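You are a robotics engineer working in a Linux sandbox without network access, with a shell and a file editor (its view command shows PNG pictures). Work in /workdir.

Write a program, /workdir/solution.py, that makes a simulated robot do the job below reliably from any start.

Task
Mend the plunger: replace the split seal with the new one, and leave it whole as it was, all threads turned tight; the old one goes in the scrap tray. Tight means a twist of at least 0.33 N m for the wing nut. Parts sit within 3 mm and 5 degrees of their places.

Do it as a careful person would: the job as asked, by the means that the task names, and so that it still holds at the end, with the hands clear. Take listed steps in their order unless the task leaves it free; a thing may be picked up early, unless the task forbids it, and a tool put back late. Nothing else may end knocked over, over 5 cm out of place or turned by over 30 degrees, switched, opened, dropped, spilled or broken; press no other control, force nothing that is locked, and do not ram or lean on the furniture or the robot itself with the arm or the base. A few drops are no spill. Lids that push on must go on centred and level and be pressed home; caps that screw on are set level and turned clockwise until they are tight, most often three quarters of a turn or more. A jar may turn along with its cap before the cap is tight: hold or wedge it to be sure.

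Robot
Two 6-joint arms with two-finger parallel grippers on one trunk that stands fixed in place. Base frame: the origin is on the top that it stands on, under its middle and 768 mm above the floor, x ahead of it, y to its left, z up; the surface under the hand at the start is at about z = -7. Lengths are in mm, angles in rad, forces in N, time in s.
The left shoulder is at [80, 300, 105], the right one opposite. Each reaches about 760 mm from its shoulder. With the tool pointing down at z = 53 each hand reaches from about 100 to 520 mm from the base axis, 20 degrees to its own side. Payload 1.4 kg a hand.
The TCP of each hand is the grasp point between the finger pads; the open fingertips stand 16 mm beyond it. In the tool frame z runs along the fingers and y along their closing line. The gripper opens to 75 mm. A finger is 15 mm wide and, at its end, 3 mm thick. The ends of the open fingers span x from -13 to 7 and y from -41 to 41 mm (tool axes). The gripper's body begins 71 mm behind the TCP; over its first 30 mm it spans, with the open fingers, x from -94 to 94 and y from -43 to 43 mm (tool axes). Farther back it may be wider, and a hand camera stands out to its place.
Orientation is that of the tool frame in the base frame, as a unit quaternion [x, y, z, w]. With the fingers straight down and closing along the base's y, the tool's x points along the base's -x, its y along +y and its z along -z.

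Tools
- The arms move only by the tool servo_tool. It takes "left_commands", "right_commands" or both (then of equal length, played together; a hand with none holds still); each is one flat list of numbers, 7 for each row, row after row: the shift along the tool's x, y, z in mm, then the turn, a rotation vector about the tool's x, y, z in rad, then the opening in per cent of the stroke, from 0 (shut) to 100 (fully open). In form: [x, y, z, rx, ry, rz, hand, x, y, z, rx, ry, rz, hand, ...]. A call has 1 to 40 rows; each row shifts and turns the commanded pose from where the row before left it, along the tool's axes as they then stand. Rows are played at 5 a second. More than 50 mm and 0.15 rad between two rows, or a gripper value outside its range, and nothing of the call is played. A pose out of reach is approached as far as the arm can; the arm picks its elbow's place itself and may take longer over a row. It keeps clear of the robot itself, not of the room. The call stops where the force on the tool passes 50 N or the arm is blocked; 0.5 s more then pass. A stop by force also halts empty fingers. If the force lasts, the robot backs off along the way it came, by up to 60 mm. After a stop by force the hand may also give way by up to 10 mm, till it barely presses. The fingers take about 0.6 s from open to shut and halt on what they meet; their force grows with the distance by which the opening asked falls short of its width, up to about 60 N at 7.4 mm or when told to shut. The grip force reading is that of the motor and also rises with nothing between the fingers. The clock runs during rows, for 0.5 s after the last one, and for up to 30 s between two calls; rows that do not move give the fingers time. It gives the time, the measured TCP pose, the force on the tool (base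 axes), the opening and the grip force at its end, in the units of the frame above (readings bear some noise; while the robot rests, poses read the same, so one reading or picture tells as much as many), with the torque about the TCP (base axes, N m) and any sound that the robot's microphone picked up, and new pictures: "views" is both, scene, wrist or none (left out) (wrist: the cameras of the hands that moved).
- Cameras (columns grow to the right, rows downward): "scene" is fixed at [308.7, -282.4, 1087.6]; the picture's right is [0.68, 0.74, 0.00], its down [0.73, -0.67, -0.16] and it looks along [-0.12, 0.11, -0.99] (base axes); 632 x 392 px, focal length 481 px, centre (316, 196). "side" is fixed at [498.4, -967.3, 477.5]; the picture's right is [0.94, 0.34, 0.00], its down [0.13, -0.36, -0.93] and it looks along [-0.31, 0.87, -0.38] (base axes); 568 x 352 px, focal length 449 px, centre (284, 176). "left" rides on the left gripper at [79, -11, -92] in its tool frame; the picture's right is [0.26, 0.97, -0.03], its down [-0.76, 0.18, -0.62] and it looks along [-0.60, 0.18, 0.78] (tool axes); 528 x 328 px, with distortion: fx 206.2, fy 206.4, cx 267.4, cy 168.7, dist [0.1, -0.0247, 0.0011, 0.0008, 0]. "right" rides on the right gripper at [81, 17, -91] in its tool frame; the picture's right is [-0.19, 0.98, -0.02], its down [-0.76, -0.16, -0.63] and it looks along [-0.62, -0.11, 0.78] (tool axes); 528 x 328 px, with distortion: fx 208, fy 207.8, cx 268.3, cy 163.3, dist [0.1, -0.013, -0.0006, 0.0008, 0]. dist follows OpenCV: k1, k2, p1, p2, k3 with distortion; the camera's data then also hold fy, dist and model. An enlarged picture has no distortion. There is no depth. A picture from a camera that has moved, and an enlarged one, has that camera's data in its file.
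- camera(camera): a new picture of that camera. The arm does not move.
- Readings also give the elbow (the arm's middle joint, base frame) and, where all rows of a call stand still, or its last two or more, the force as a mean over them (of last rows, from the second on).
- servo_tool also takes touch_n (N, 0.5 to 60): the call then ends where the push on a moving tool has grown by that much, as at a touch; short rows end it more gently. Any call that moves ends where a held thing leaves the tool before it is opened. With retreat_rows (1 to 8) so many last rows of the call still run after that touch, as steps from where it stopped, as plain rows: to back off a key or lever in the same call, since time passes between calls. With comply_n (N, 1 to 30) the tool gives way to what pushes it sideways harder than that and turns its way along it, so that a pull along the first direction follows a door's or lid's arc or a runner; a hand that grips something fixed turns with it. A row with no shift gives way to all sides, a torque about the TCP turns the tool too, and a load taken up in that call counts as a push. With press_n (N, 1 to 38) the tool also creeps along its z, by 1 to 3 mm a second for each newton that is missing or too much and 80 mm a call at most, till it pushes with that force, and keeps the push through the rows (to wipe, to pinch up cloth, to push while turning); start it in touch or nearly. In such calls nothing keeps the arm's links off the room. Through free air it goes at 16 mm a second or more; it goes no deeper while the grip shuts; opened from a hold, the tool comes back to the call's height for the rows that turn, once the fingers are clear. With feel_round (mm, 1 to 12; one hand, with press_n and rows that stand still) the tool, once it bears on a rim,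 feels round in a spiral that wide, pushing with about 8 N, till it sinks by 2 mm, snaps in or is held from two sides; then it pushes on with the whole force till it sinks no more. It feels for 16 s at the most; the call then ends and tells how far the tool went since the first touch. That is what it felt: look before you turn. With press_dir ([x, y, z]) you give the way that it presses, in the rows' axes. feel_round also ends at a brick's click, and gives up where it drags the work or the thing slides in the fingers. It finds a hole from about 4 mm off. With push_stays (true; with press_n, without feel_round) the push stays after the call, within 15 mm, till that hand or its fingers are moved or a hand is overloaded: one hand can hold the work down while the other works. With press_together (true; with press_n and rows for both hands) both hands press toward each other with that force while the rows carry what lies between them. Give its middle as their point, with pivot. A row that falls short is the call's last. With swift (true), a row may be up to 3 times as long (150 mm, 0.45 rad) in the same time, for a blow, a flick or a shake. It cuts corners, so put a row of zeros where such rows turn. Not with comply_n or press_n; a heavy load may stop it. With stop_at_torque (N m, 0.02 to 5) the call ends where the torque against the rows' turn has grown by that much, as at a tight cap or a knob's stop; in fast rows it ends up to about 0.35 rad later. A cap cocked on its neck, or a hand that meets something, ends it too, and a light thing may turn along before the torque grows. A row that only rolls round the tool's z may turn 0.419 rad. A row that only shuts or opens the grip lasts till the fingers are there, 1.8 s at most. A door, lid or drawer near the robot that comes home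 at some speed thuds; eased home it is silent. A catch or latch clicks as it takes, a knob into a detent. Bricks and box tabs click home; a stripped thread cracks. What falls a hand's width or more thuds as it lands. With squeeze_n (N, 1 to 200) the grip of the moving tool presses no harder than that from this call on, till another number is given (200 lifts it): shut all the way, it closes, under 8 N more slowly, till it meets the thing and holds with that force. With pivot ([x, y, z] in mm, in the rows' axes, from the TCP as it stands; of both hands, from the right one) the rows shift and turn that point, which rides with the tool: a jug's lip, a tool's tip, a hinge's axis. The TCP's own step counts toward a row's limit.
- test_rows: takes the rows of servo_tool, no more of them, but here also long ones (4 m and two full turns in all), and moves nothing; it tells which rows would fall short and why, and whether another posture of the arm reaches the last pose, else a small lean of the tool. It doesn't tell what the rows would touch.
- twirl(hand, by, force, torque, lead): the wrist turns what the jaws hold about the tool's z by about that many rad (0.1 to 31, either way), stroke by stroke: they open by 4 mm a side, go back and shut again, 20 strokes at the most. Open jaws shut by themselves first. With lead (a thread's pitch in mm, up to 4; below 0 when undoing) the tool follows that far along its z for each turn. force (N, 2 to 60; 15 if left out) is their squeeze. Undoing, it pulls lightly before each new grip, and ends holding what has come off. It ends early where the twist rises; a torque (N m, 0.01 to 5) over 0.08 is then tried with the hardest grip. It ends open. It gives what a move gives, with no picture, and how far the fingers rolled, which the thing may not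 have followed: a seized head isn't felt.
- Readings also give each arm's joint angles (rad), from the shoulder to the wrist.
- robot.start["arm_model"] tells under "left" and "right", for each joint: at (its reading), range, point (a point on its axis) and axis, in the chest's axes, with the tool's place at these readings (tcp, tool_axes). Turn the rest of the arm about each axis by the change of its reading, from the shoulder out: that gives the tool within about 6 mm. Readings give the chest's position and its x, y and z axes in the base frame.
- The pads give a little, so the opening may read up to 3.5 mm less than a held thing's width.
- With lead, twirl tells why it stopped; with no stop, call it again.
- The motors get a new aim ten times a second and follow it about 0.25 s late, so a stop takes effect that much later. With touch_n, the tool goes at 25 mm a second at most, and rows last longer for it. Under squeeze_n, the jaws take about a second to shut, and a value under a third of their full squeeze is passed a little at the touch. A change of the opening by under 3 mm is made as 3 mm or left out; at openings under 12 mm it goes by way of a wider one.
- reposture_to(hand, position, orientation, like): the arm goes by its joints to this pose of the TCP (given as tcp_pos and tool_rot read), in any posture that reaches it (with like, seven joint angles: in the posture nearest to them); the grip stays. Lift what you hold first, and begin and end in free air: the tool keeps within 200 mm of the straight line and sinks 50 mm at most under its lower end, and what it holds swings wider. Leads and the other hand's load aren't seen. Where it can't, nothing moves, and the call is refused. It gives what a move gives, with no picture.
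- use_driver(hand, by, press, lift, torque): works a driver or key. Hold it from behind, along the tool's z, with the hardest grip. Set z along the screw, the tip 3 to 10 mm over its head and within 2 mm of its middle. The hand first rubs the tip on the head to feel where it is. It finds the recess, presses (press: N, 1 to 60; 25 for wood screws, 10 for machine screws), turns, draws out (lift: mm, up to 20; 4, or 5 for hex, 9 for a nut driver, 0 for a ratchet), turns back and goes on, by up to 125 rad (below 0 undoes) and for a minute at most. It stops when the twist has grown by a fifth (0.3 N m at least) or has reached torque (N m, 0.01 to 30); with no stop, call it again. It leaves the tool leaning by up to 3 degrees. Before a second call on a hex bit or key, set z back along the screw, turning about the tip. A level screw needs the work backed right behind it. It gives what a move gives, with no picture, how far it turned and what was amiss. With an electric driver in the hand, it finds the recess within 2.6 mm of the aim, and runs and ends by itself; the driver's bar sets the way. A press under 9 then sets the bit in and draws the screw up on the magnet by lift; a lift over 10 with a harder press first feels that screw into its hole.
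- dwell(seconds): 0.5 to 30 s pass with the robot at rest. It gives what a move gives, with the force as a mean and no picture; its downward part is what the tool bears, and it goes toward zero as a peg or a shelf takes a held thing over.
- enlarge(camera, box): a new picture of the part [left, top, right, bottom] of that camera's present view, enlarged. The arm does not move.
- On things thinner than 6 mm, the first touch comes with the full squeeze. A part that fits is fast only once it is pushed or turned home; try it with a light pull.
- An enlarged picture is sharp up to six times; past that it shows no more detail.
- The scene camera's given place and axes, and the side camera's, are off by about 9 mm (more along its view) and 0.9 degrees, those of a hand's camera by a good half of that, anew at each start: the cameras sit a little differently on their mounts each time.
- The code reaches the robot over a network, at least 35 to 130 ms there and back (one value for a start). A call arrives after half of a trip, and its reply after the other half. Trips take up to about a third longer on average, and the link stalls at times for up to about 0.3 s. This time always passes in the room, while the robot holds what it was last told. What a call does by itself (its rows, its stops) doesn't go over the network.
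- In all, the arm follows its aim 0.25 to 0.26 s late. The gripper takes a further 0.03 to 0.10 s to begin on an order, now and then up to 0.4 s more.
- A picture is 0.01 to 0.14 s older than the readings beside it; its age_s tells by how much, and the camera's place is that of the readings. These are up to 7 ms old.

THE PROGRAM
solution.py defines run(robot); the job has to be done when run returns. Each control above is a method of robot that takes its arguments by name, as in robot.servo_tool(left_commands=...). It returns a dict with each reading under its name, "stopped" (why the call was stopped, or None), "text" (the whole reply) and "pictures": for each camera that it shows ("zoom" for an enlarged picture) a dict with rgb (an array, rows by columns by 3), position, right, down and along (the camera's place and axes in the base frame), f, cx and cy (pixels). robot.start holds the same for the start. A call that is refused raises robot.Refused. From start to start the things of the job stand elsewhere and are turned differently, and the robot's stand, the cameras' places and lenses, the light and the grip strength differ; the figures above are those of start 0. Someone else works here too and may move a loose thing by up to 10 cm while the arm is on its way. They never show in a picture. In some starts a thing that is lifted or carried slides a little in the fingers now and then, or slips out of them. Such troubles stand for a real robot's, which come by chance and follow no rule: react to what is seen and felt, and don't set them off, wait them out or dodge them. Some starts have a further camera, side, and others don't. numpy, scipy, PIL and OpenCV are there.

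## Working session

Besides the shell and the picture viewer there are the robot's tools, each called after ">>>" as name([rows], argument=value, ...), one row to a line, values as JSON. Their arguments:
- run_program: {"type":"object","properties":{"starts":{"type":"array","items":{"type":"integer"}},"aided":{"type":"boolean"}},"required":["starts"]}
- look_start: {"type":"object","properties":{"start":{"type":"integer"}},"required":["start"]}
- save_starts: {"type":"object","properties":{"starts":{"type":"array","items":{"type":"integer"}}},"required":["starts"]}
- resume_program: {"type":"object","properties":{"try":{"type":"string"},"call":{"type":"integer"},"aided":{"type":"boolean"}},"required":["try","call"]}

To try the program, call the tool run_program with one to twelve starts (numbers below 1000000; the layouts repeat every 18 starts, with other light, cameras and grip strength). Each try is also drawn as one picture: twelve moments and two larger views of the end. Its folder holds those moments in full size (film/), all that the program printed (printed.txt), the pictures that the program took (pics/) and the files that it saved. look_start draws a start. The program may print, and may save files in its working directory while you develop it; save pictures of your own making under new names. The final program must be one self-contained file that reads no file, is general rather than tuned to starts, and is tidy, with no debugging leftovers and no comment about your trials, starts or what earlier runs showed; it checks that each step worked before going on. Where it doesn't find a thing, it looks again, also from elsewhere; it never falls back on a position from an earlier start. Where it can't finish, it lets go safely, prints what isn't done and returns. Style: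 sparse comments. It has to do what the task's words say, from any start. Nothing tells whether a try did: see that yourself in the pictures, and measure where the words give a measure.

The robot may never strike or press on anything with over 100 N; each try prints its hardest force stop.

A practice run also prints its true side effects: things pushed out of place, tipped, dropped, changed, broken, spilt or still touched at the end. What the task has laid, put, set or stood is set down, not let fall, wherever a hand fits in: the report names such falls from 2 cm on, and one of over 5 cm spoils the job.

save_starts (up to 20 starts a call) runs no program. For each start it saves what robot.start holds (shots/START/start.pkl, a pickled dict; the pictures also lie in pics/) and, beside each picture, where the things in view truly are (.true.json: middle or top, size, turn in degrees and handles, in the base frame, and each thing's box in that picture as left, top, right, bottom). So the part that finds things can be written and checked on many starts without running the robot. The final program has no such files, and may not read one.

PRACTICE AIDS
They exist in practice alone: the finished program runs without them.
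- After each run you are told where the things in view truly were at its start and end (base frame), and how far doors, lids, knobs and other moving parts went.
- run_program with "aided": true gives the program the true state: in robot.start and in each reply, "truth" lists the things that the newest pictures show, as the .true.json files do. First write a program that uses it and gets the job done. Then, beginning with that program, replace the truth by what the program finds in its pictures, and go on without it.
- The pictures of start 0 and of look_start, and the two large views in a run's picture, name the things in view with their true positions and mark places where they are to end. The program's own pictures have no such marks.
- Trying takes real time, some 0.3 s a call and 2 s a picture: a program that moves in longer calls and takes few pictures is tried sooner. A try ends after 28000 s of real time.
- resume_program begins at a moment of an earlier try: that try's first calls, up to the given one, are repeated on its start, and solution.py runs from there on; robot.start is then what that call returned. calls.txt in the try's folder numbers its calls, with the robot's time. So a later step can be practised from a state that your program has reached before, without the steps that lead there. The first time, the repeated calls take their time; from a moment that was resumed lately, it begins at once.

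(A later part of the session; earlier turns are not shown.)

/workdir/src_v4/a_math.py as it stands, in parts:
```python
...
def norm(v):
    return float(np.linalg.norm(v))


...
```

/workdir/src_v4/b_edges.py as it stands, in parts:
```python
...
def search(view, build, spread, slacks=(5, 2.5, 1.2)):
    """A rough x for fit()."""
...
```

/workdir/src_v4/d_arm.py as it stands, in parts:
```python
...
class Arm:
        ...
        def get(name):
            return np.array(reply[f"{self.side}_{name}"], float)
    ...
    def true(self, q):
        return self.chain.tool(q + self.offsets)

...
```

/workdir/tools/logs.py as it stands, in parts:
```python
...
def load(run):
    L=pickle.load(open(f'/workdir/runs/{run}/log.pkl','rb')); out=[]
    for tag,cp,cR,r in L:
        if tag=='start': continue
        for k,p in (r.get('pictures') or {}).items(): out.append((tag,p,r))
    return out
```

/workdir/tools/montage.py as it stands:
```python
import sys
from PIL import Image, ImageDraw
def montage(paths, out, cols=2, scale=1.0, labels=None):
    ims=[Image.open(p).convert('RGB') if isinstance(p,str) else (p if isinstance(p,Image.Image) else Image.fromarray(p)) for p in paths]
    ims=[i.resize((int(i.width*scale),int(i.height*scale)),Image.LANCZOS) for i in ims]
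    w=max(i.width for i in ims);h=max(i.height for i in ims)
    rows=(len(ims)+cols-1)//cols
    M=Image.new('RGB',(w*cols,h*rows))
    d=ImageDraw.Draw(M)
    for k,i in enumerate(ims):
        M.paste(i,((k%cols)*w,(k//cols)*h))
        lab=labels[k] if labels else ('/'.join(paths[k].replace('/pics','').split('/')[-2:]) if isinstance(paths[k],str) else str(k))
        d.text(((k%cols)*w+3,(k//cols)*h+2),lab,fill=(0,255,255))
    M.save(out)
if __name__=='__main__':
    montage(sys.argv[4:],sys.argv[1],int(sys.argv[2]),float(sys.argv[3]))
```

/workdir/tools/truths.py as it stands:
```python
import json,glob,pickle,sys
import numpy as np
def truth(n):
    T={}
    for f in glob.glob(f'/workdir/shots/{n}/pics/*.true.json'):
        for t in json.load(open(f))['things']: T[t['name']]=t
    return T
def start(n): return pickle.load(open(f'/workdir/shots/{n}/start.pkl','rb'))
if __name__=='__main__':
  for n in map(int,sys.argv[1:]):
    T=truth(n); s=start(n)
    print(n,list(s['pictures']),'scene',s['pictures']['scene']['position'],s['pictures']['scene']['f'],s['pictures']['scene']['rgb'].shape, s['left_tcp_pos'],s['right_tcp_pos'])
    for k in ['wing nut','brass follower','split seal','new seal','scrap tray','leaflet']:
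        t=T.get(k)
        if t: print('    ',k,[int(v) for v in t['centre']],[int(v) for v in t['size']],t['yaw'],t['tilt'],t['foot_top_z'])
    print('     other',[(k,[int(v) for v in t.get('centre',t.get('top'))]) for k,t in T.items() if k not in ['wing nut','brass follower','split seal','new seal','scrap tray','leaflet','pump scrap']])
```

View /tmp/m.png

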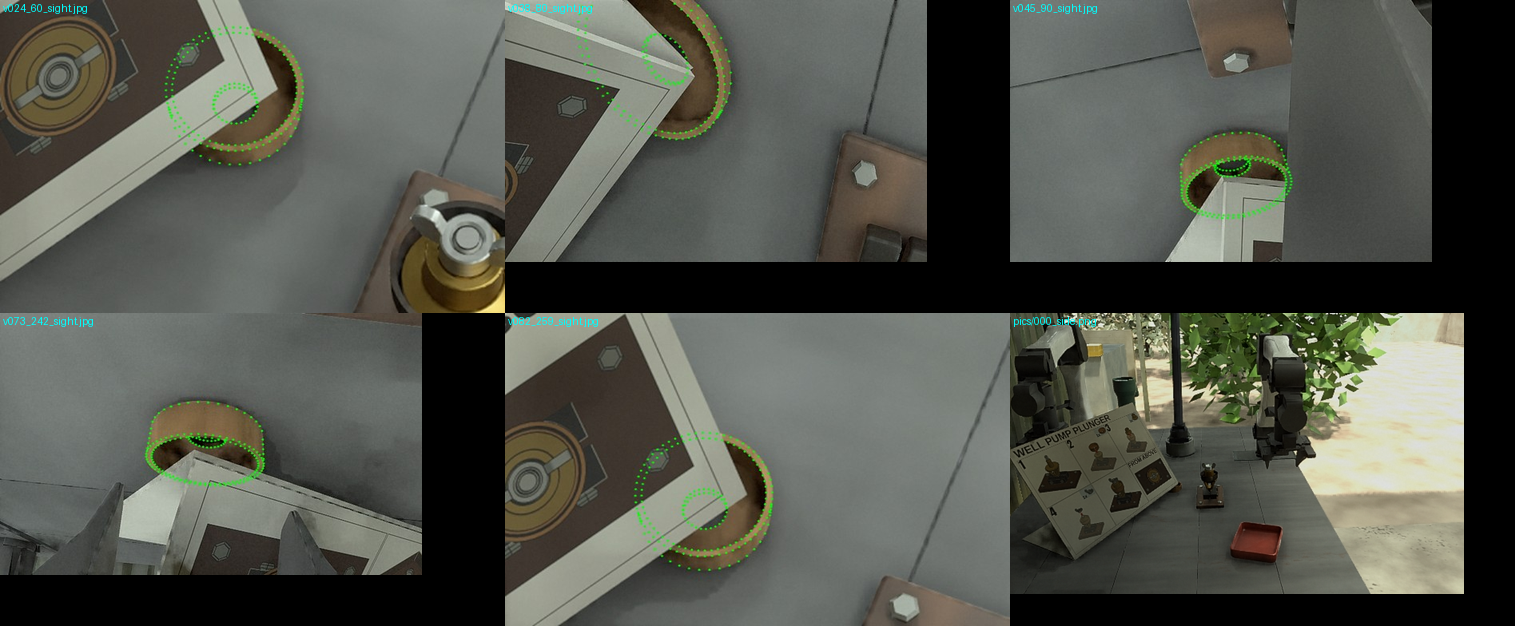

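```bash
cd /workdir && grep -h "nut entered" runs/029_*/log.txt | cut -c1-40 | tr '\n' ';'; echo; grep -B9 -A22 "does not go onto" runs/029_start69/log.txt | cut -c1-200 | sed -E 's/ +/ /g'
```

```text
nut entered 4.746315395394461 3.30924800;nut entered 2.62897702218946 5.356901542;nut entered 0.6228039716124272 7.3899634;nut entered 1.3994759095547948 6.5928150;nut entered 2.1208733275496456 5.9009239;nut entered 4.015503983043047 4.02794206;nut entered 4.823273308703179 3.14205114;nut entered 4.735081371257351 3.27202814;nut entered 3.5951343229452135 4.3804295;nut entered -0.18278344628551224 8.11003;nut entered 1.0597310867818805 6.8850719;nut entered 3.377305557345821 4.65486620;nut entered 5.982347387483486 2.03745064;
 #278 t=463 settle<centre_over_stud n=1 p=[339.9 217.7 129.4] roll=105 err=[1.3 0.7 0.5 | 0.1 0.1 0.3] F=[ 0.8 -0.4 0.7] T=[0.04 0.03 0.04] w=16.4 g=32.8 
 #279 t=464 settle<centre_over_stud n=1 p=[339.1 216.8 129.6] roll=105 err=[0.4 -0.1 0.6 | 0.1 -0.0 0.0] F=[ 0.5 -0.4 1.5] T=[ 0.02 0.03 -0.01] w=16.4 g=32.9 
 #280 t=465 settle<centre_over_stud n=1 p=[339.1 216.6 129.5] roll=105 err=[0.5 -0.4 0.5 | 0.1 -0.0 0.0] F=[0.5 0.3 1.5] T=[ 0.03 0.02 -0.01] w=16.4 g=33.5 
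 #281 t=465 settle<centre_over_stud n=1 p=[338.9 216.9 129.6] roll=105 err=[0.3 -0.1 0.7 | 0.1 -0.5 -0.1] F=[ 1.5 -0.1 2.5] T=[0.06 0.06 0. ] w=16.4 g=33.1 
 #282 t=466 settle<centre_over_stud n=1 p=[338.8 216.4 129.3] roll=105 err=[0.1 -0.7 0.5 | 0.0 -0.4 -0.1] F=[-3.3 1.5 0.4] T=[ 0.03 0.02 -0.04] w=16.4 g=33.4 
 #283 t=467 settle<centre_over_stud n=1 p=[338.9 217. 129.4] roll=105 err=[0.3 -0.0 0.5 | 0.0 -0.4 -0.1] F=[-0.1 0.4 0.7] T=[0.08 0.01 0.03] w=16.4 g=32.9 
 #284 t=469 rise<start_thread n=6 p=[339.3 215.3 126. ] roll=105 err=[0.5 -1.8 8.3 | -0.8 -1.3 -0.1] F=[0.6 0.7 8.9] T=[0.18 0.04 0.02] w=16.4 g=33.7 
 #285 t=477 start_thread<screw_on n=37 p=[339.3 215.5 126.1] roll=105 err=[0.5 -1.7 8.4 | -1.0 -1.6 -0.1] F=[-0.3 0.8 6.4] T=[ 0.15 0.04 -0.03] w=16.4 g=33.5 
nut entered -0.18278344628551224 8.11003929384998
TROUBLE the wing nut does not go onto the stud
 #286 t=478 recover<attempt n=2 p=[338.8 214.7 127. ] roll=105 err=[-0.6 -0.9 1.0 | -0.2 -0.3 0.0] F=[1.5 0.1 1.2] T=[-0.03 0.04 0. ] w=16.4 g=33.5 
 #287 t=479 jaws<recover n=2 p=[338.9 214.8 127. ] roll=105 err=[-0.5 -0.8 1.0 | -0.2 -0.3 0.1] F=[1.6 0.1 2.8] T=[-0.01 0. 0.03] w=16.4 g=33.3 
 #288 t=481 rise<recover n=8 p=[336.8 215.2 151. ] roll=105 err=[-2.5 -0.6 -4.2 | -0.2 0.4 -0.0] F=[-0.3 0.7 -0.6] T=[0.02 0. 0.05] w=16.4 g=33.3 
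held wing nut [0.1 0.5 -0.6 | -1.2 -0.7 -2.3] tilt 1 0.93 TRUE [344.0, 213.0, 140.0] t4
choose [339.05 216.83 130.12] 105 0 15
travel [339.05 216.83 137.12] 287 2
 #292 t=483 travel<centre_over_stud n=2 p=[337.5 219. 136.4] roll=105 err=[-1.6 2.1 -0.7 | -0.1 0.1 0.0] F=[0.6 0. 1.3] T=[-0.02 0.04 0. ] w=16.4 g=32.8 
inspect wing nut in the hand [-0.3 -0.7 -0.5 | 0.1 -0.1 0.0] 0.84 0.91 off seat [-1.3 2.8 22.3 | -0.3 -1.2 -138.7] tilt 1 TRUE [345.0, 218.0, 126.0] t1
 #294 t=484 settle<centre_over_stud n=1 p=[338.5 216.3 130. ] roll=105 err=[-0.3 0.5 -0.0 | -0.2 0.4 -0.2] F=[0.7 0.4 1. ] T=[-0.02 0.06 -0.03] w=16.4 g=33.1 
 #295 t=485 settle<centre_over_stud n=1 p=[338.8 215.3 129.3] roll=105 err=[-0.1 -0.6 -0.7 | -0.2 0.2 -0.2] F=[ 0.6 -0.8 0.5] T=[ 0. -0.03 -0.04] w=16.4 g=33.2 
 #296 t=486 settle<centre_over_stud n=1 p=[338.5 215.3 128.3] roll=105 err=[-0.3 -0.6 -1.5 | 0.1 -0.1 -0.0] F=[ 3.8 -0.4 1.2] T=[-0.05 0. -0.06] w=16.4 g=33.0 
 #297 t=487 settle<centre_over_stud n=1 p=[338.6 215.4 128.3] roll=105 err=[-0.2 -0.5 -1.6 | 0.0 0.0 0.2] F=[-0.5 -0.8 0.2] T=[ 0. -0.04 -0.01] w=16.4 g=33.6 
 #298 t=488 settle<centre_over_stud n=1 p=[338.7 215.9 128.5] roll=105 err=[-0.1 0.0 -1.4 | -0.1 0.1 0.2] F=[-1.2 0.2 -1. ] T=[-0.05 0.01 0.03] w=16.4 g=33.3 
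 #299 t=488 settle<centre_over_stud n=1 p=[338.3 215.8 129.2] roll=105 err=[-0.5 -0.2 -0.8 | -0.0 0.1 0.2] F=[-0.5 1.4 0. ] T=[-0.01 -0.02 -0.02] w=16.4 g=33.4 
 #300 t=489 settle<centre_over_stud n=1 p=[338.7 216.4 130.1] roll=105 err=[-0.1 0.6 0.1 | -0.0 0.0 0.1] F=[ 2.1 -0.6 -0.1] T=[0. 0. 0.02] w=16.4 g=33.6 
inspect wing nut in the hand [-0.1 0.1 -0.7 | 0.0 -0.2 0.2] 0.85 0.92 off seat [-0.3 -0.4 16.0 | -0.3 -0.4 -138.8] tilt 1 TRUE [346.0, 215.0, 120.0] t0
 #302 t=490 settle<centre_over_stud n=1 p=[338.8 217. 129.8] roll=105 err=[-0.1 0.2 -0.1 | -0.2 0.2 -0.0] F=[-0.8 -0.1 -0.3] T=[0.02 0. 0. ] w=16.4 g=33.2 
 #303 t=492 rise<start_thread n=6 p=[339.5 214.9 126. ] roll=105 err=[0.6 -2.0 7.2 | -0.7 -0.3 -0.2] F=[2.4 0.7 5.2] T=[ 0.07 0.21 -0.03] w=16.4 g=32.7 
 #304 t=500 start_thread<screw_on n=37 p=[339.6 215.4 125.7] roll=105 err=[0.7 -1.6 7.0 | -0.6 -0.6 -0.1] F=[-0.5 0.2 2.8] T=[0.01 0.06 0.03] w=16.4 g=33.1 
nut entered 1.0597310867818805 6.885071913881191
 #305 t=507 start_thread<screw_on n=29 p=[340.2 215.4 125.9] roll=-89 err=[-0.7 3.1 4.1 | 0.4 0.3 0.5] F=[ 1.4 -0.8 3.7] T=[-0.02 0.12 0.06] w=16.3 g=32.9 {'stop_at_torque': 0.3} 
 #306 t=508 rise<start_thread n=1 p=[340.1 215.6 125.9] roll=-89 err=[-0.8 3.2 0.9 | 0.5 0.4 0.5] F=[-0.8 2.3 -2. ] T=[-0.05 0. 0.1 ] w=16.3 g=33.3 
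```

>>> save_starts(starts=[173,209,227,245,263,281,299,317,335,353,371,389,407,425,443,461,479,497,515,533])

```text
shots/173: start.pkl, pics/000_scene.true.json, pics/000_right.true.json, pics/000_left.true.json, pics/000_side.true.json
shots/209: start.pkl, pics/000_scene.true.json, pics/000_right.true.json, pics/000_left.true.json, pics/000_side.true.json
shots/227: start.pkl, pics/000_scene.true.json, pics/000_right.true.json, pics/000_left.true.json, pics/000_side.true.json
shots/245: start.pkl, pics/000_scene.true.json, pics/000_right.true.json, pics/000_left.true.json, pics/000_side.true.json
shots/263: start.pkl, pics/000_scene.true.json, pics/000_right.true.json, pics/000_left.true.json, pics/000_side.true.json
shots/281: start.pkl, pics/000_scene.true.json, pics/000_right.true.json, pics/000_left.true.json, pics/000_side.true.json
shots/299: start.pkl, pics/000_scene.true.json, pics/000_right.true.json, pics/000_left.true.json, pics/000_side.true.json
shots/317: start.pkl, pics/000_scene.true.json, pics/000_right.true.json, pics/000_left.true.json, pics/000_side.true.json
shots/335: start.pkl, pics/000_scene.true.json, pics/000_right.true.json, pics/000_left.true.json, pics/000_side.true.json
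shots/353: start.pkl, pics/000_scene.true.json, pics/000_right.true.json, pics/000_left.true.json, pics/000_side.true.json
shots/371: start.pkl, pics/000_scene.true.json, pics/000_right.true.json, pics/000_left.true.json, pics/000_side.true.json
shots/389: start.pkl, pics/000_scene.true.json, pics/000_right.true.json, pics/000_left.true.json, pics/000_side.true.json
shots/407: start.pkl, pics/000_scene.true.json, pics/000_right.true.json, pics/000_left.true.json, pics/000_side.true.json
shots/425: start.pkl, pics/000_scene.true.json, pics/000_right.true.json, pics/000_left.true.json, pics/000_side.true.json
shots/443: start.pkl, pics/000_scene.true.json, pics/000_right.true.json, pics/000_left.true.json, pics/000_side.true.json
shots/461: start.pkl, pics/000_scene.true.json, pics/000_right.true.json, pics/000_left.true.json, pics/000_side.true.json
shots/479: start.pkl, pics/000_scene.true.json, pics/000_right.true.json, pics/000_left.true.json, pics/000_side.true.json
shots/497: start.pkl, pics/000_scene.true.json, pics/000_right.true.json, pics/000_left.true.json, pics/000_side.true.json
shots/515: start.pkl, pics/000_scene.true.json, pics/000_right.true.json, pics/000_left.true.json, pics/000_side.true.json
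shots/533: start.pkl, pics/000_scene.true.json, pics/000_right.true.json, pics/000_left.true.json, pics/000_side.true.json
```

```bash
cd /workdir && python3 tools/montage.py /tmp/m.png 5 0.5 $(for n in 173 209 227 245 263 281 299 317 335 353 371 389 407 425 443 461 479 497 515 533; do echo shots/$n/pics/000_scene.png; done); python3 - <<'EOF'
import sys; sys.path.insert(0,'/workdir/tools')
from truths import *
for n in [11,29,47,65,83,101,119,137,155,173]+list(range(209,534,18)):
    T=truth(n); s=start(n); l=T.get('leaflet',{}); w=T.get('new seal',{})
    print(n,'leaflet',l.get('centre'),l.get('yaw'),l.get('tilt'),'seal',w.get('centre'),w.get('tilt'),'R',np.round(s['right_tcp_pos']))
EOF
```

```text
11 leaflet [391.0, -91.0, 122.0] 136.0 3 seal None None R [ 306. -297.  126.]
29 leaflet [478.0, -142.0, 112.0] 77.0 0 seal [300.0, -3.0, 5.0] 0 R [ 497. -297.  169.]
47 leaflet [391.0, -170.0, 112.0] 148.0 0 seal [310.0, 11.0, 5.0] 0 R [ 305. -297.  127.]
65 leaflet [437.0, -136.0, 112.0] 92.0 0 seal [300.0, -3.0, 5.0] 0 R [ 497. -297.  170.]
83 leaflet [327.0, -178.0, 112.0] 129.0 0 seal [312.0, 11.0, 5.0] 0 R [ 307. -298.  293.]
101 leaflet [436.0, -210.0, 112.0] 145.0 0 seal [300.0, -3.0, 5.0] 0 R [ 305. -298.  127.]
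119 leaflet [393.0, -136.0, 117.0] -174.0 0 seal [300.0, -3.0, 6.0] 0 R [ 397. -297.  121.]
137 leaflet [653.0, 162.0, 39.0] -90.0 113 seal [300.0, -3.0, 6.0] 0 R [ 397. -297.  121.]
155 leaflet [416.0, -214.0, 112.0] 131.0 0 seal [300.0, -3.0, 5.0] 0 R [ 308. -298.  182.]
173 leaflet [420.0, -156.0, 120.0] 149.0 2 seal [302.0, 1.0, 6.0] 2 R [ 305. -297.  126.]
209 leaflet [466.0, -117.0, 120.0] 144.0 2 seal [300.0, -3.0, 6.0] 1 R [ 397. -296.  121.]
227 leaflet [467.0, -116.0, 120.0] 144.0 2 seal [300.0, -3.0, 6.0] 2 R [ 397. -297.  121.]
245 leaflet [372.0, -197.0, 112.0] 146.0 0 seal [300.0, -3.0, 5.0] 0 R [ 307. -297.  180.]
263 leaflet [463.0, 43.0, 84.0] -164.0 89 seal [300.0, -3.0, 6.0] 0 R [ 397. -296.  121.]
281 leaflet [414.0, -207.0, 112.0] 113.0 0 seal [300.0, -3.0, 5.0] 0 R [ 499. -301.  168.]
299 leaflet [498.0, 296.0, 15.0] -58.0 120 seal [300.0, -3.0, 6.0] 0 R [ 397. -296.  121.]
317 leaflet [579.0, 248.0, 15.0] -65.0 120 seal [300.0, -3.0, 6.0] 0 R [ 397. -296.  121.]
335 leaflet [373.0, -247.0, 112.0] 149.0 0 seal [300.0, -3.0, 5.0] 0 R [ 308. -300.  298.]
353 leaflet [417.0, -106.0, 118.0] 89.0 2 seal [300.0, -3.0, 5.0] 0 R [ 308. -297.  182.]
371 leaflet [398.0, -222.0, 112.0] 147.0 0 seal [300.0, -3.0, 5.0] 0 R [ 306. -297.  181.]
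389 leaflet [367.0, -237.0, 112.0] 156.0 0 seal [300.0, -3.0, 5.0] 0 R [ 307. -300.  293.]
407 leaflet [374.0, -230.0, 112.0] 145.0 0 seal [300.0, -3.0, 5.0] 0 R [ 597. -296.  120.]
425 leaflet [374.0, -231.0, 132.0] 166.0 18 seal [300.0, -3.0, 5.0] 0 R [ 304. -298.  128.]
443 leaflet [426.0, -112.0, 121.0] 147.0 3 seal [300.0, -3.0, 6.0] 1 R [ 397. -296.  121.]
461 leaflet [392.0, -212.0, 112.0] 119.0 0 seal [300.0, -3.0, 5.0] 0 R [ 308. -297.  182.]
479 leaflet [606.0, 234.0, 146.0] -98.0 0 seal [372.0, 155.0, 7.0] 0 R [ 397. -296.  121.]
497 leaflet [370.0, -125.0, 121.0] 115.0 3 seal None None R [ 497. -297.  167.]
515 leaflet [482.0, 86.0, 99.0] -163.0 82 seal [312.0, 44.0, 6.0] 0 R [ 397. -297.  121.]
533 leaflet [345.0, -117.0, 185.0] -96.0 90 seal [300.0, -3.0, 5.0] 0 R [ 398. -299.  122.]
```

View /tmp/m.png

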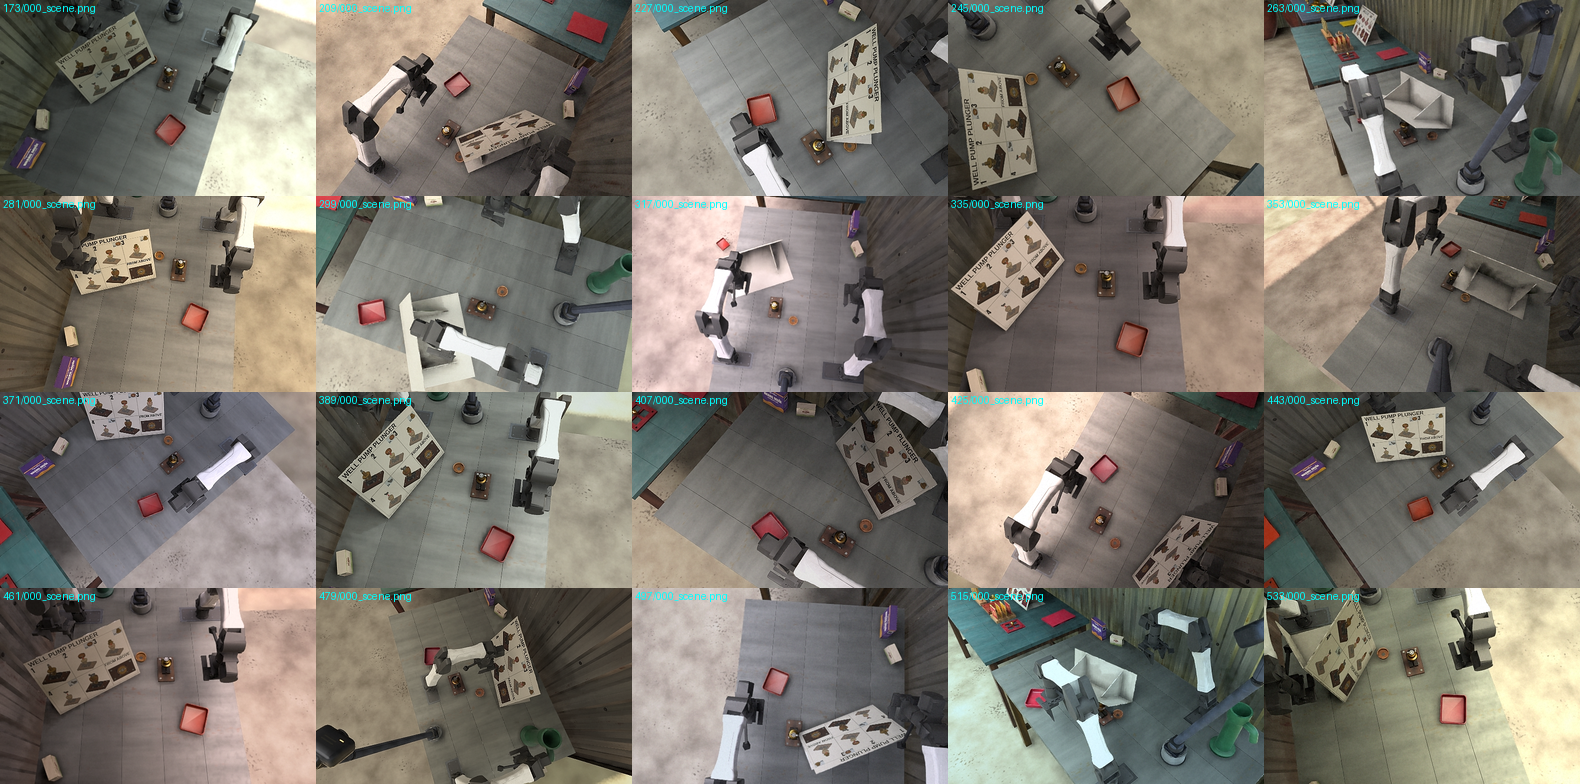

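```bash
cd /workdir && python3 - <<'EOF'
import glob,json,re,numpy as np
R={}
for f in glob.glob('shots/*/pics/000_scene.json')+glob.glob('runs/*/pics/000_scene.json'):
    n=int(re.search(r'(?:shots/|start)(\d+)',f).group(1)); j=json.load(open(f)); R[n]=j
print(j.keys())
for n in sorted(R):
    j=R[n]; a=np.degrees(np.arccos(-j['along'][2]))
    if a>22 or not 950<j['position'][2]<1150: print(n,np.round(j['position']),round(a),j['f'])
print(len(R))
EOF
```

```text
dict_keys(['position', 'right', 'down', 'along', 'f', 'cx', 'cy', 'age_s'])
1 [  32.   17. 1055.] 22 538.5
3 [ 343.  110. 1469.] 18 538.5
4 [-53. 195. 989.] 27 538.5
9 [-209.  -26. 1335.] 17 538.5
10 [ 240.    2. 1384.] 2 521.9
12 [ 353.  191. 1049.] 24 538.5
19 [  47.   -4. 1427.] 15 538.5
42 [-113.  217. 1269.] 20 538.5
69 [ 657.   49. 1096.] 23 538.5
71 [ 362.   87. 1439.] 16 538.5
137 [ 369. -285. 1022.] 24 538.5
263 [-505.  481.  841.] 56 538.5
335 [846. 104. 996.] 24 538.5
353 [-97.  37. 617.] 30 264.8
389 [821. 165. 995.] 23 512.4
407 [ 411.  382. 1002.] 23 538.5
461 [877.  45. 990.] 23 502.4
515 [-315.  602. 1010.] 46 538.5
86
```

>>> save_starts(starts=[1000,1001,1002,1003,1004,1005,1006,1007,1008,1009,1010,1011,1012,1013,1014,1015,1016,1017,1018,1020])

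```text
shots/1000: start.pkl, pics/000_scene.true.json, pics/000_right.true.json, pics/000_left.true.json, pics/000_side.true.json
shots/1001: start.pkl, pics/000_scene.true.json, pics/000_right.true.json, pics/000_left.true.json, pics/000_side.true.json
shots/1002: start.pkl, pics/000_scene.true.json, pics/000_right.true.json, pics/000_left.true.json, pics/000_side.true.json
shots/1003: start.pkl, pics/000_scene.true.json, pics/000_right.true.json, pics/000_left.true.json, pics/000_side.true.json
shots/1004: start.pkl, pics/000_scene.true.json, pics/000_right.true.json, pics/000_left.true.json, pics/000_side.true.json
shots/1005: start.pkl, pics/000_scene.true.json, pics/000_right.true.json, pics/000_left.true.json, pics/000_side.true.json
shots/1006: start.pkl, pics/000_scene.true.json, pics/000_right.true.json, pics/000_left.true.json, pics/000_side.true.json
shots/1007: start.pkl, pics/000_scene.true.json, pics/000_right.true.json, pics/000_left.true.json, pics/000_side.true.json
shots/1008: start.pkl, pics/000_scene.true.json, pics/000_right.true.json, pics/000_left.true.json, pics/000_side.true.json
shots/1009: start.pkl, pics/000_scene.true.json, pics/000_right.true.json, pics/000_left.true.json, pics/000_side.true.json
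shots/1010: start.pkl, pics/000_scene.true.json, pics/000_right.true.json, pics/000_left.true.json, pics/000_side.true.json
shots/1011: start.pkl, pics/000_scene.true.json, pics/000_right.true.json, pics/000_left.true.json, pics/000_side.true.json
shots/1012: start.pkl, pics/000_scene.true.json, pics/000_right.true.json, pics/000_left.true.json, pics/000_side.true.json
shots/1013: start.pkl, pics/000_scene.true.json, pics/000_right.true.json, pics/000_left.true.json, pics/000_side.true.json
shots/1014: start.pkl, pics/000_scene.true.json, pics/000_right.true.json, pics/000_left.true.json, pics/000_side.true.json
shots/1015: start.pkl, pics/000_scene.true.json, pics/000_right.true.json, pics/000_left.true.json, pics/000_side.true.json
shots/1016: start.pkl, pics/000_scene.true.json, pics/000_right.true.json, pics/000_left.true.json, pics/000_side.true.json
shots/1017: start.pkl, pics/000_scene.true.json, pics/000_right.true.json, pics/000_left.true.json, pics/000_side.true.json
shots/1018: start.pkl, pics/000_scene.true.json, pics/000_right.true.json, pics/000_left.true.json, pics/000_side.true.json
shots/1020: start.pkl, pics/000_scene.true.json, pics/000_right.true.json, pics/000_left.true.json, pics/000_side.true.json
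```

>>> save_starts(starts=[1021,1022,1023,1024,1025,1026,1027,1028,1029,1030,1031,1032,1033,1034,1035,1036,1038,1039,1040,1041])

```text
shots/1021: start.pkl, pics/000_scene.true.json, pics/000_right.true.json, pics/000_left.true.json, pics/000_side.true.json
shots/1022: start.pkl, pics/000_scene.true.json, pics/000_right.true.json, pics/000_left.true.json, pics/000_side.true.json
shots/1023: start.pkl, pics/000_scene.true.json, pics/000_right.true.json, pics/000_left.true.json, pics/000_side.true.json
shots/1024: start.pkl, pics/000_scene.true.json, pics/000_right.true.json, pics/000_left.true.json, pics/000_side.true.json
shots/1025: start.pkl, pics/000_scene.true.json, pics/000_right.true.json, pics/000_left.true.json, pics/000_side.true.json
shots/1026: start.pkl, pics/000_scene.true.json, pics/000_right.true.json, pics/000_left.true.json, pics/000_side.true.json
shots/1027: start.pkl, pics/000_scene.true.json, pics/000_right.true.json, pics/000_left.true.json, pics/000_side.true.json
shots/1028: start.pkl, pics/000_scene.true.json, pics/000_right.true.json, pics/000_left.true.json, pics/000_side.true.json
shots/1029: start.pkl, pics/000_scene.true.json, pics/000_right.true.json, pics/000_left.true.json, pics/000_side.true.json
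shots/1030: start.pkl, pics/000_scene.true.json, pics/000_right.true.json, pics/000_left.true.json, pics/000_side.true.json
shots/1031: start.pkl, pics/000_scene.true.json, pics/000_right.true.json, pics/000_left.true.json, pics/000_side.true.json
shots/1032: start.pkl, pics/000_scene.true.json, pics/000_right.true.json, pics/000_left.true.json, pics/000_side.true.json
shots/1033: start.pkl, pics/000_scene.true.json, pics/000_right.true.json, pics/000_left.true.json, pics/000_side.true.json
shots/1034: start.pkl, pics/000_scene.true.json, pics/000_right.true.json, pics/000_left.true.json, pics/000_side.true.json
shots/1035: start.pkl, pics/000_scene.true.json, pics/000_right.true.json, pics/000_left.true.json, pics/000_side.true.json
shots/1036: start.pkl, pics/000_scene.true.json, pics/000_right.true.json, pics/000_left.true.json, pics/000_side.true.json
shots/1038: start.pkl, pics/000_scene.true.json, pics/000_right.true.json, pics/000_left.true.json, pics/000_side.true.json
shots/1039: start.pkl, pics/000_scene.true.json, pics/000_right.true.json, pics/000_left.true.json, pics/000_side.true.json
shots/1040: start.pkl, pics/000_scene.true.json, pics/000_right.true.json, pics/000_left.true.json, pics/000_side.true.json
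shots/1041: start.pkl, pics/000_scene.true.json, pics/000_right.true.json, pics/000_left.true.json, pics/000_side.true.json
```

>>> save_starts(starts=[1042,1043,1044,1045,1046,1047,1048,1049,1050,1051,1052,1053,1054,1056,1057,1058,1059,1060,1061,1062])

```text
shots/1042: start.pkl, pics/000_scene.true.json, pics/000_right.true.json, pics/000_left.true.json, pics/000_side.true.json
shots/1043: start.pkl, pics/000_scene.true.json, pics/000_right.true.json, pics/000_left.true.json, pics/000_side.true.json
shots/1044: start.pkl, pics/000_scene.true.json, pics/000_right.true.json, pics/000_left.true.json, pics/000_side.true.json
shots/1045: start.pkl, pics/000_scene.true.json, pics/000_right.true.json, pics/000_left.true.json, pics/000_side.true.json
shots/1046: start.pkl, pics/000_scene.true.json, pics/000_right.true.json, pics/000_left.true.json, pics/000_side.true.json
shots/1047: start.pkl, pics/000_scene.true.json, pics/000_right.true.json, pics/000_left.true.json, pics/000_side.true.json
shots/1048: start.pkl, pics/000_scene.true.json, pics/000_right.true.json, pics/000_left.true.json, pics/000_side.true.json
shots/1049: start.pkl, pics/000_scene.true.json, pics/000_right.true.json, pics/000_left.true.json, pics/000_side.true.json
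shots/1050: start.pkl, pics/000_scene.true.json, pics/000_right.true.json, pics/000_left.true.json, pics/000_side.true.json
shots/1051: start.pkl, pics/000_scene.true.json, pics/000_right.true.json, pics/000_left.true.json, pics/000_side.true.json
shots/1052: start.pkl, pics/000_scene.true.json, pics/000_right.true.json, pics/000_left.true.json, pics/000_side.true.json
shots/1053: start.pkl, pics/000_scene.true.json, pics/000_right.true.json, pics/000_left.true.json, pics/000_side.true.json
shots/1054: start.pkl, pics/000_scene.true.json, pics/000_right.true.json, pics/000_left.true.json, pics/000_side.true.json
shots/1056: start.pkl, pics/000_scene.true.json, pics/000_right.true.json, pics/000_left.true.json, pics/000_side.true.json
shots/1057: start.pkl, pics/000_scene.true.json, pics/000_right.true.json, pics/000_left.true.json, pics/000_side.true.json
shots/1058: start.pkl, pics/000_scene.true.json, pics/000_right.true.json, pics/000_left.true.json, pics/000_side.true.json
shots/1059: start.pkl, pics/000_scene.true.json, pics/000_right.true.json, pics/000_left.true.json, pics/000_side.true.json
shots/1060: start.pkl, pics/000_scene.true.json, pics/000_right.true.json, pics/000_left.true.json, pics/000_side.true.json
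shots/1061: start.pkl, pics/000_scene.true.json, pics/000_right.true.json, pics/000_left.true.json, pics/000_side.true.json
shots/1062: start.pkl, pics/000_scene.true.json, pics/000_right.true.json, pics/000_left.true.json, pics/000_side.true.json
```

>>> save_starts(starts=[1063,1064,1065,1066,1067,1068,1069,1070,1071,1072,1074,1075,1076,1077,1078,1079,1080,1081,1082,1083])

```text
shots/1063: start.pkl, pics/000_scene.true.json, pics/000_right.true.json, pics/000_left.true.json, pics/000_side.true.json
shots/1064: start.pkl, pics/000_scene.true.json, pics/000_right.true.json, pics/000_left.true.json, pics/000_side.true.json
shots/1065: start.pkl, pics/000_scene.true.json, pics/000_right.true.json, pics/000_left.true.json, pics/000_side.true.json
shots/1066: start.pkl, pics/000_scene.true.json, pics/000_right.true.json, pics/000_left.true.json, pics/000_side.true.json
shots/1067: start.pkl, pics/000_scene.true.json, pics/000_right.true.json, pics/000_left.true.json, pics/000_side.true.json
shots/1068: start.pkl, pics/000_scene.true.json, pics/000_right.true.json, pics/000_left.true.json, pics/000_side.true.json
shots/1069: start.pkl, pics/000_scene.true.json, pics/000_right.true.json, pics/000_left.true.json, pics/000_side.true.json
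shots/1070: start.pkl, pics/000_scene.true.json, pics/000_right.true.json, pics/000_left.true.json, pics/000_side.true.json
shots/1071: start.pkl, pics/000_scene.true.json, pics/000_right.true.json, pics/000_left.true.json, pics/000_side.true.json
shots/1072: start.pkl, pics/000_scene.true.json, pics/000_right.true.json, pics/000_left.true.json, pics/000_side.true.json
shots/1074: start.pkl, pics/000_scene.true.json, pics/000_right.true.json, pics/000_left.true.json, pics/000_side.true.json
shots/1075: start.pkl, pics/000_scene.true.json, pics/000_right.true.json, pics/000_left.true.json, pics/000_side.true.json
shots/1076: start.pkl, pics/000_scene.true.json, pics/000_right.true.json, pics/000_left.true.json, pics/000_side.true.json
shots/1077: start.pkl, pics/000_scene.true.json, pics/000_right.true.json, pics/000_left.true.json, pics/000_side.true.json
shots/1078: start.pkl, pics/000_scene.true.json, pics/000_right.true.json, pics/000_left.true.json, pics/000_side.true.json
shots/1079: start.pkl, pics/000_scene.true.json, pics/000_right.true.json, pics/000_left.true.json, pics/000_side.true.json
shots/1080: start.pkl, pics/000_scene.true.json, pics/000_right.true.json, pics/000_left.true.json, pics/000_side.true.json
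shots/1081: start.pkl, pics/000_scene.true.json, pics/000_right.true.json, pics/000_left.true.json, pics/000_side.true.json
shots/1082: start.pkl, pics/000_scene.true.json, pics/000_right.true.json, pics/000_left.true.json, pics/000_side.true.json
shots/1083: start.pkl, pics/000_scene.true.json, pics/000_right.true.json, pics/000_left.true.json, pics/000_side.true.json
```

```bash
cd /workdir && cat > tools/odd.py <<'EOF'
import glob,json,re,sys,numpy as np,cv2
sys.path.insert(0,'/workdir/tools')
from truths import *
for n in sorted(int(d.split('/')[-1]) for d in glob.glob('/workdir/shots/*')):
    if n<int(sys.argv[1]): continue
    j=json.load(open(f'/workdir/shots/{n}/pics/000_scene.json')); a=np.degrees(np.arccos(-j['along'][2]))
    T,T0=truth(n),truth(n%18); s=start(n); odd=[]
    if a>25 or not 900<j['position'][2]<1400: odd.append(('cam',np.round(j['position']).tolist(),round(a),j['f']))
    for k in ['wing nut','new seal','scrap tray','leaflet']:
        if k in T and k in T0 and (np.linalg.norm(np.subtract(T[k]['centre'],T0[k]['centre']))>15 or T[k]['tilt']>1): odd.append((k,T[k]['centre'],T0[k]['centre'],T[k]['tilt']))
    seen={t['name'] for t in json.load(open(f'/workdir/shots/{n}/pics/000_scene.true.json'))['things']}
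    m=[k for k in ['wing nut','new seal','scrap tray','leaflet'] if k not in seen]
    if m: odd.append(('unseen',m))
    im=np.array(s['pictures']['scene']['rgb']); med=np.median(im[100:300,200:430].reshape(-1,3),0)
    if med.mean()<55 or med.mean()>170: odd.append(('light',med.tolist()))
    if odd: print(n,n%18,odd)
EOF
python3 tools/odd.py 1000
```

```text
1001 11 [('leaflet', [399.0, -216.0, 112.0], [391.0, -91.0, 122.0], 0)]
1002 12 [('unseen', ['leaflet'])]
1020 12 [('unseen', ['leaflet'])]
1025 17 [('cam', [368.0, 166.0, 1052.0], 26, 538.5)]
1026 0 [('cam', [194.0, -226.0, 1442.0], 5, 538.5)]
1029 3 [('cam', [479.0, 168.0, 1440.0], 23, 538.5)]
1033 7 [('cam', [114.0, 246.0, 1032.0], 25, 538.5)]
1038 12 [('unseen', ['leaflet'])]
1045 1 [('cam', [228.0, -83.0, 1457.0], 4, 538.5)]
1046 2 [('cam', [22.0, 261.0, 961.0], 30, 538.5)]
1056 12 [('unseen', ['leaflet'])]
1063 1 [('cam', [161.0, -45.0, 1449.0], 11, 538.5)]
1065 3 [('cam', [518.0, 140.0, 1442.0], 23, 538.5), ('light', [178.0, 169.0, 175.0])]
1074 12 [('unseen', ['leaflet'])]
```

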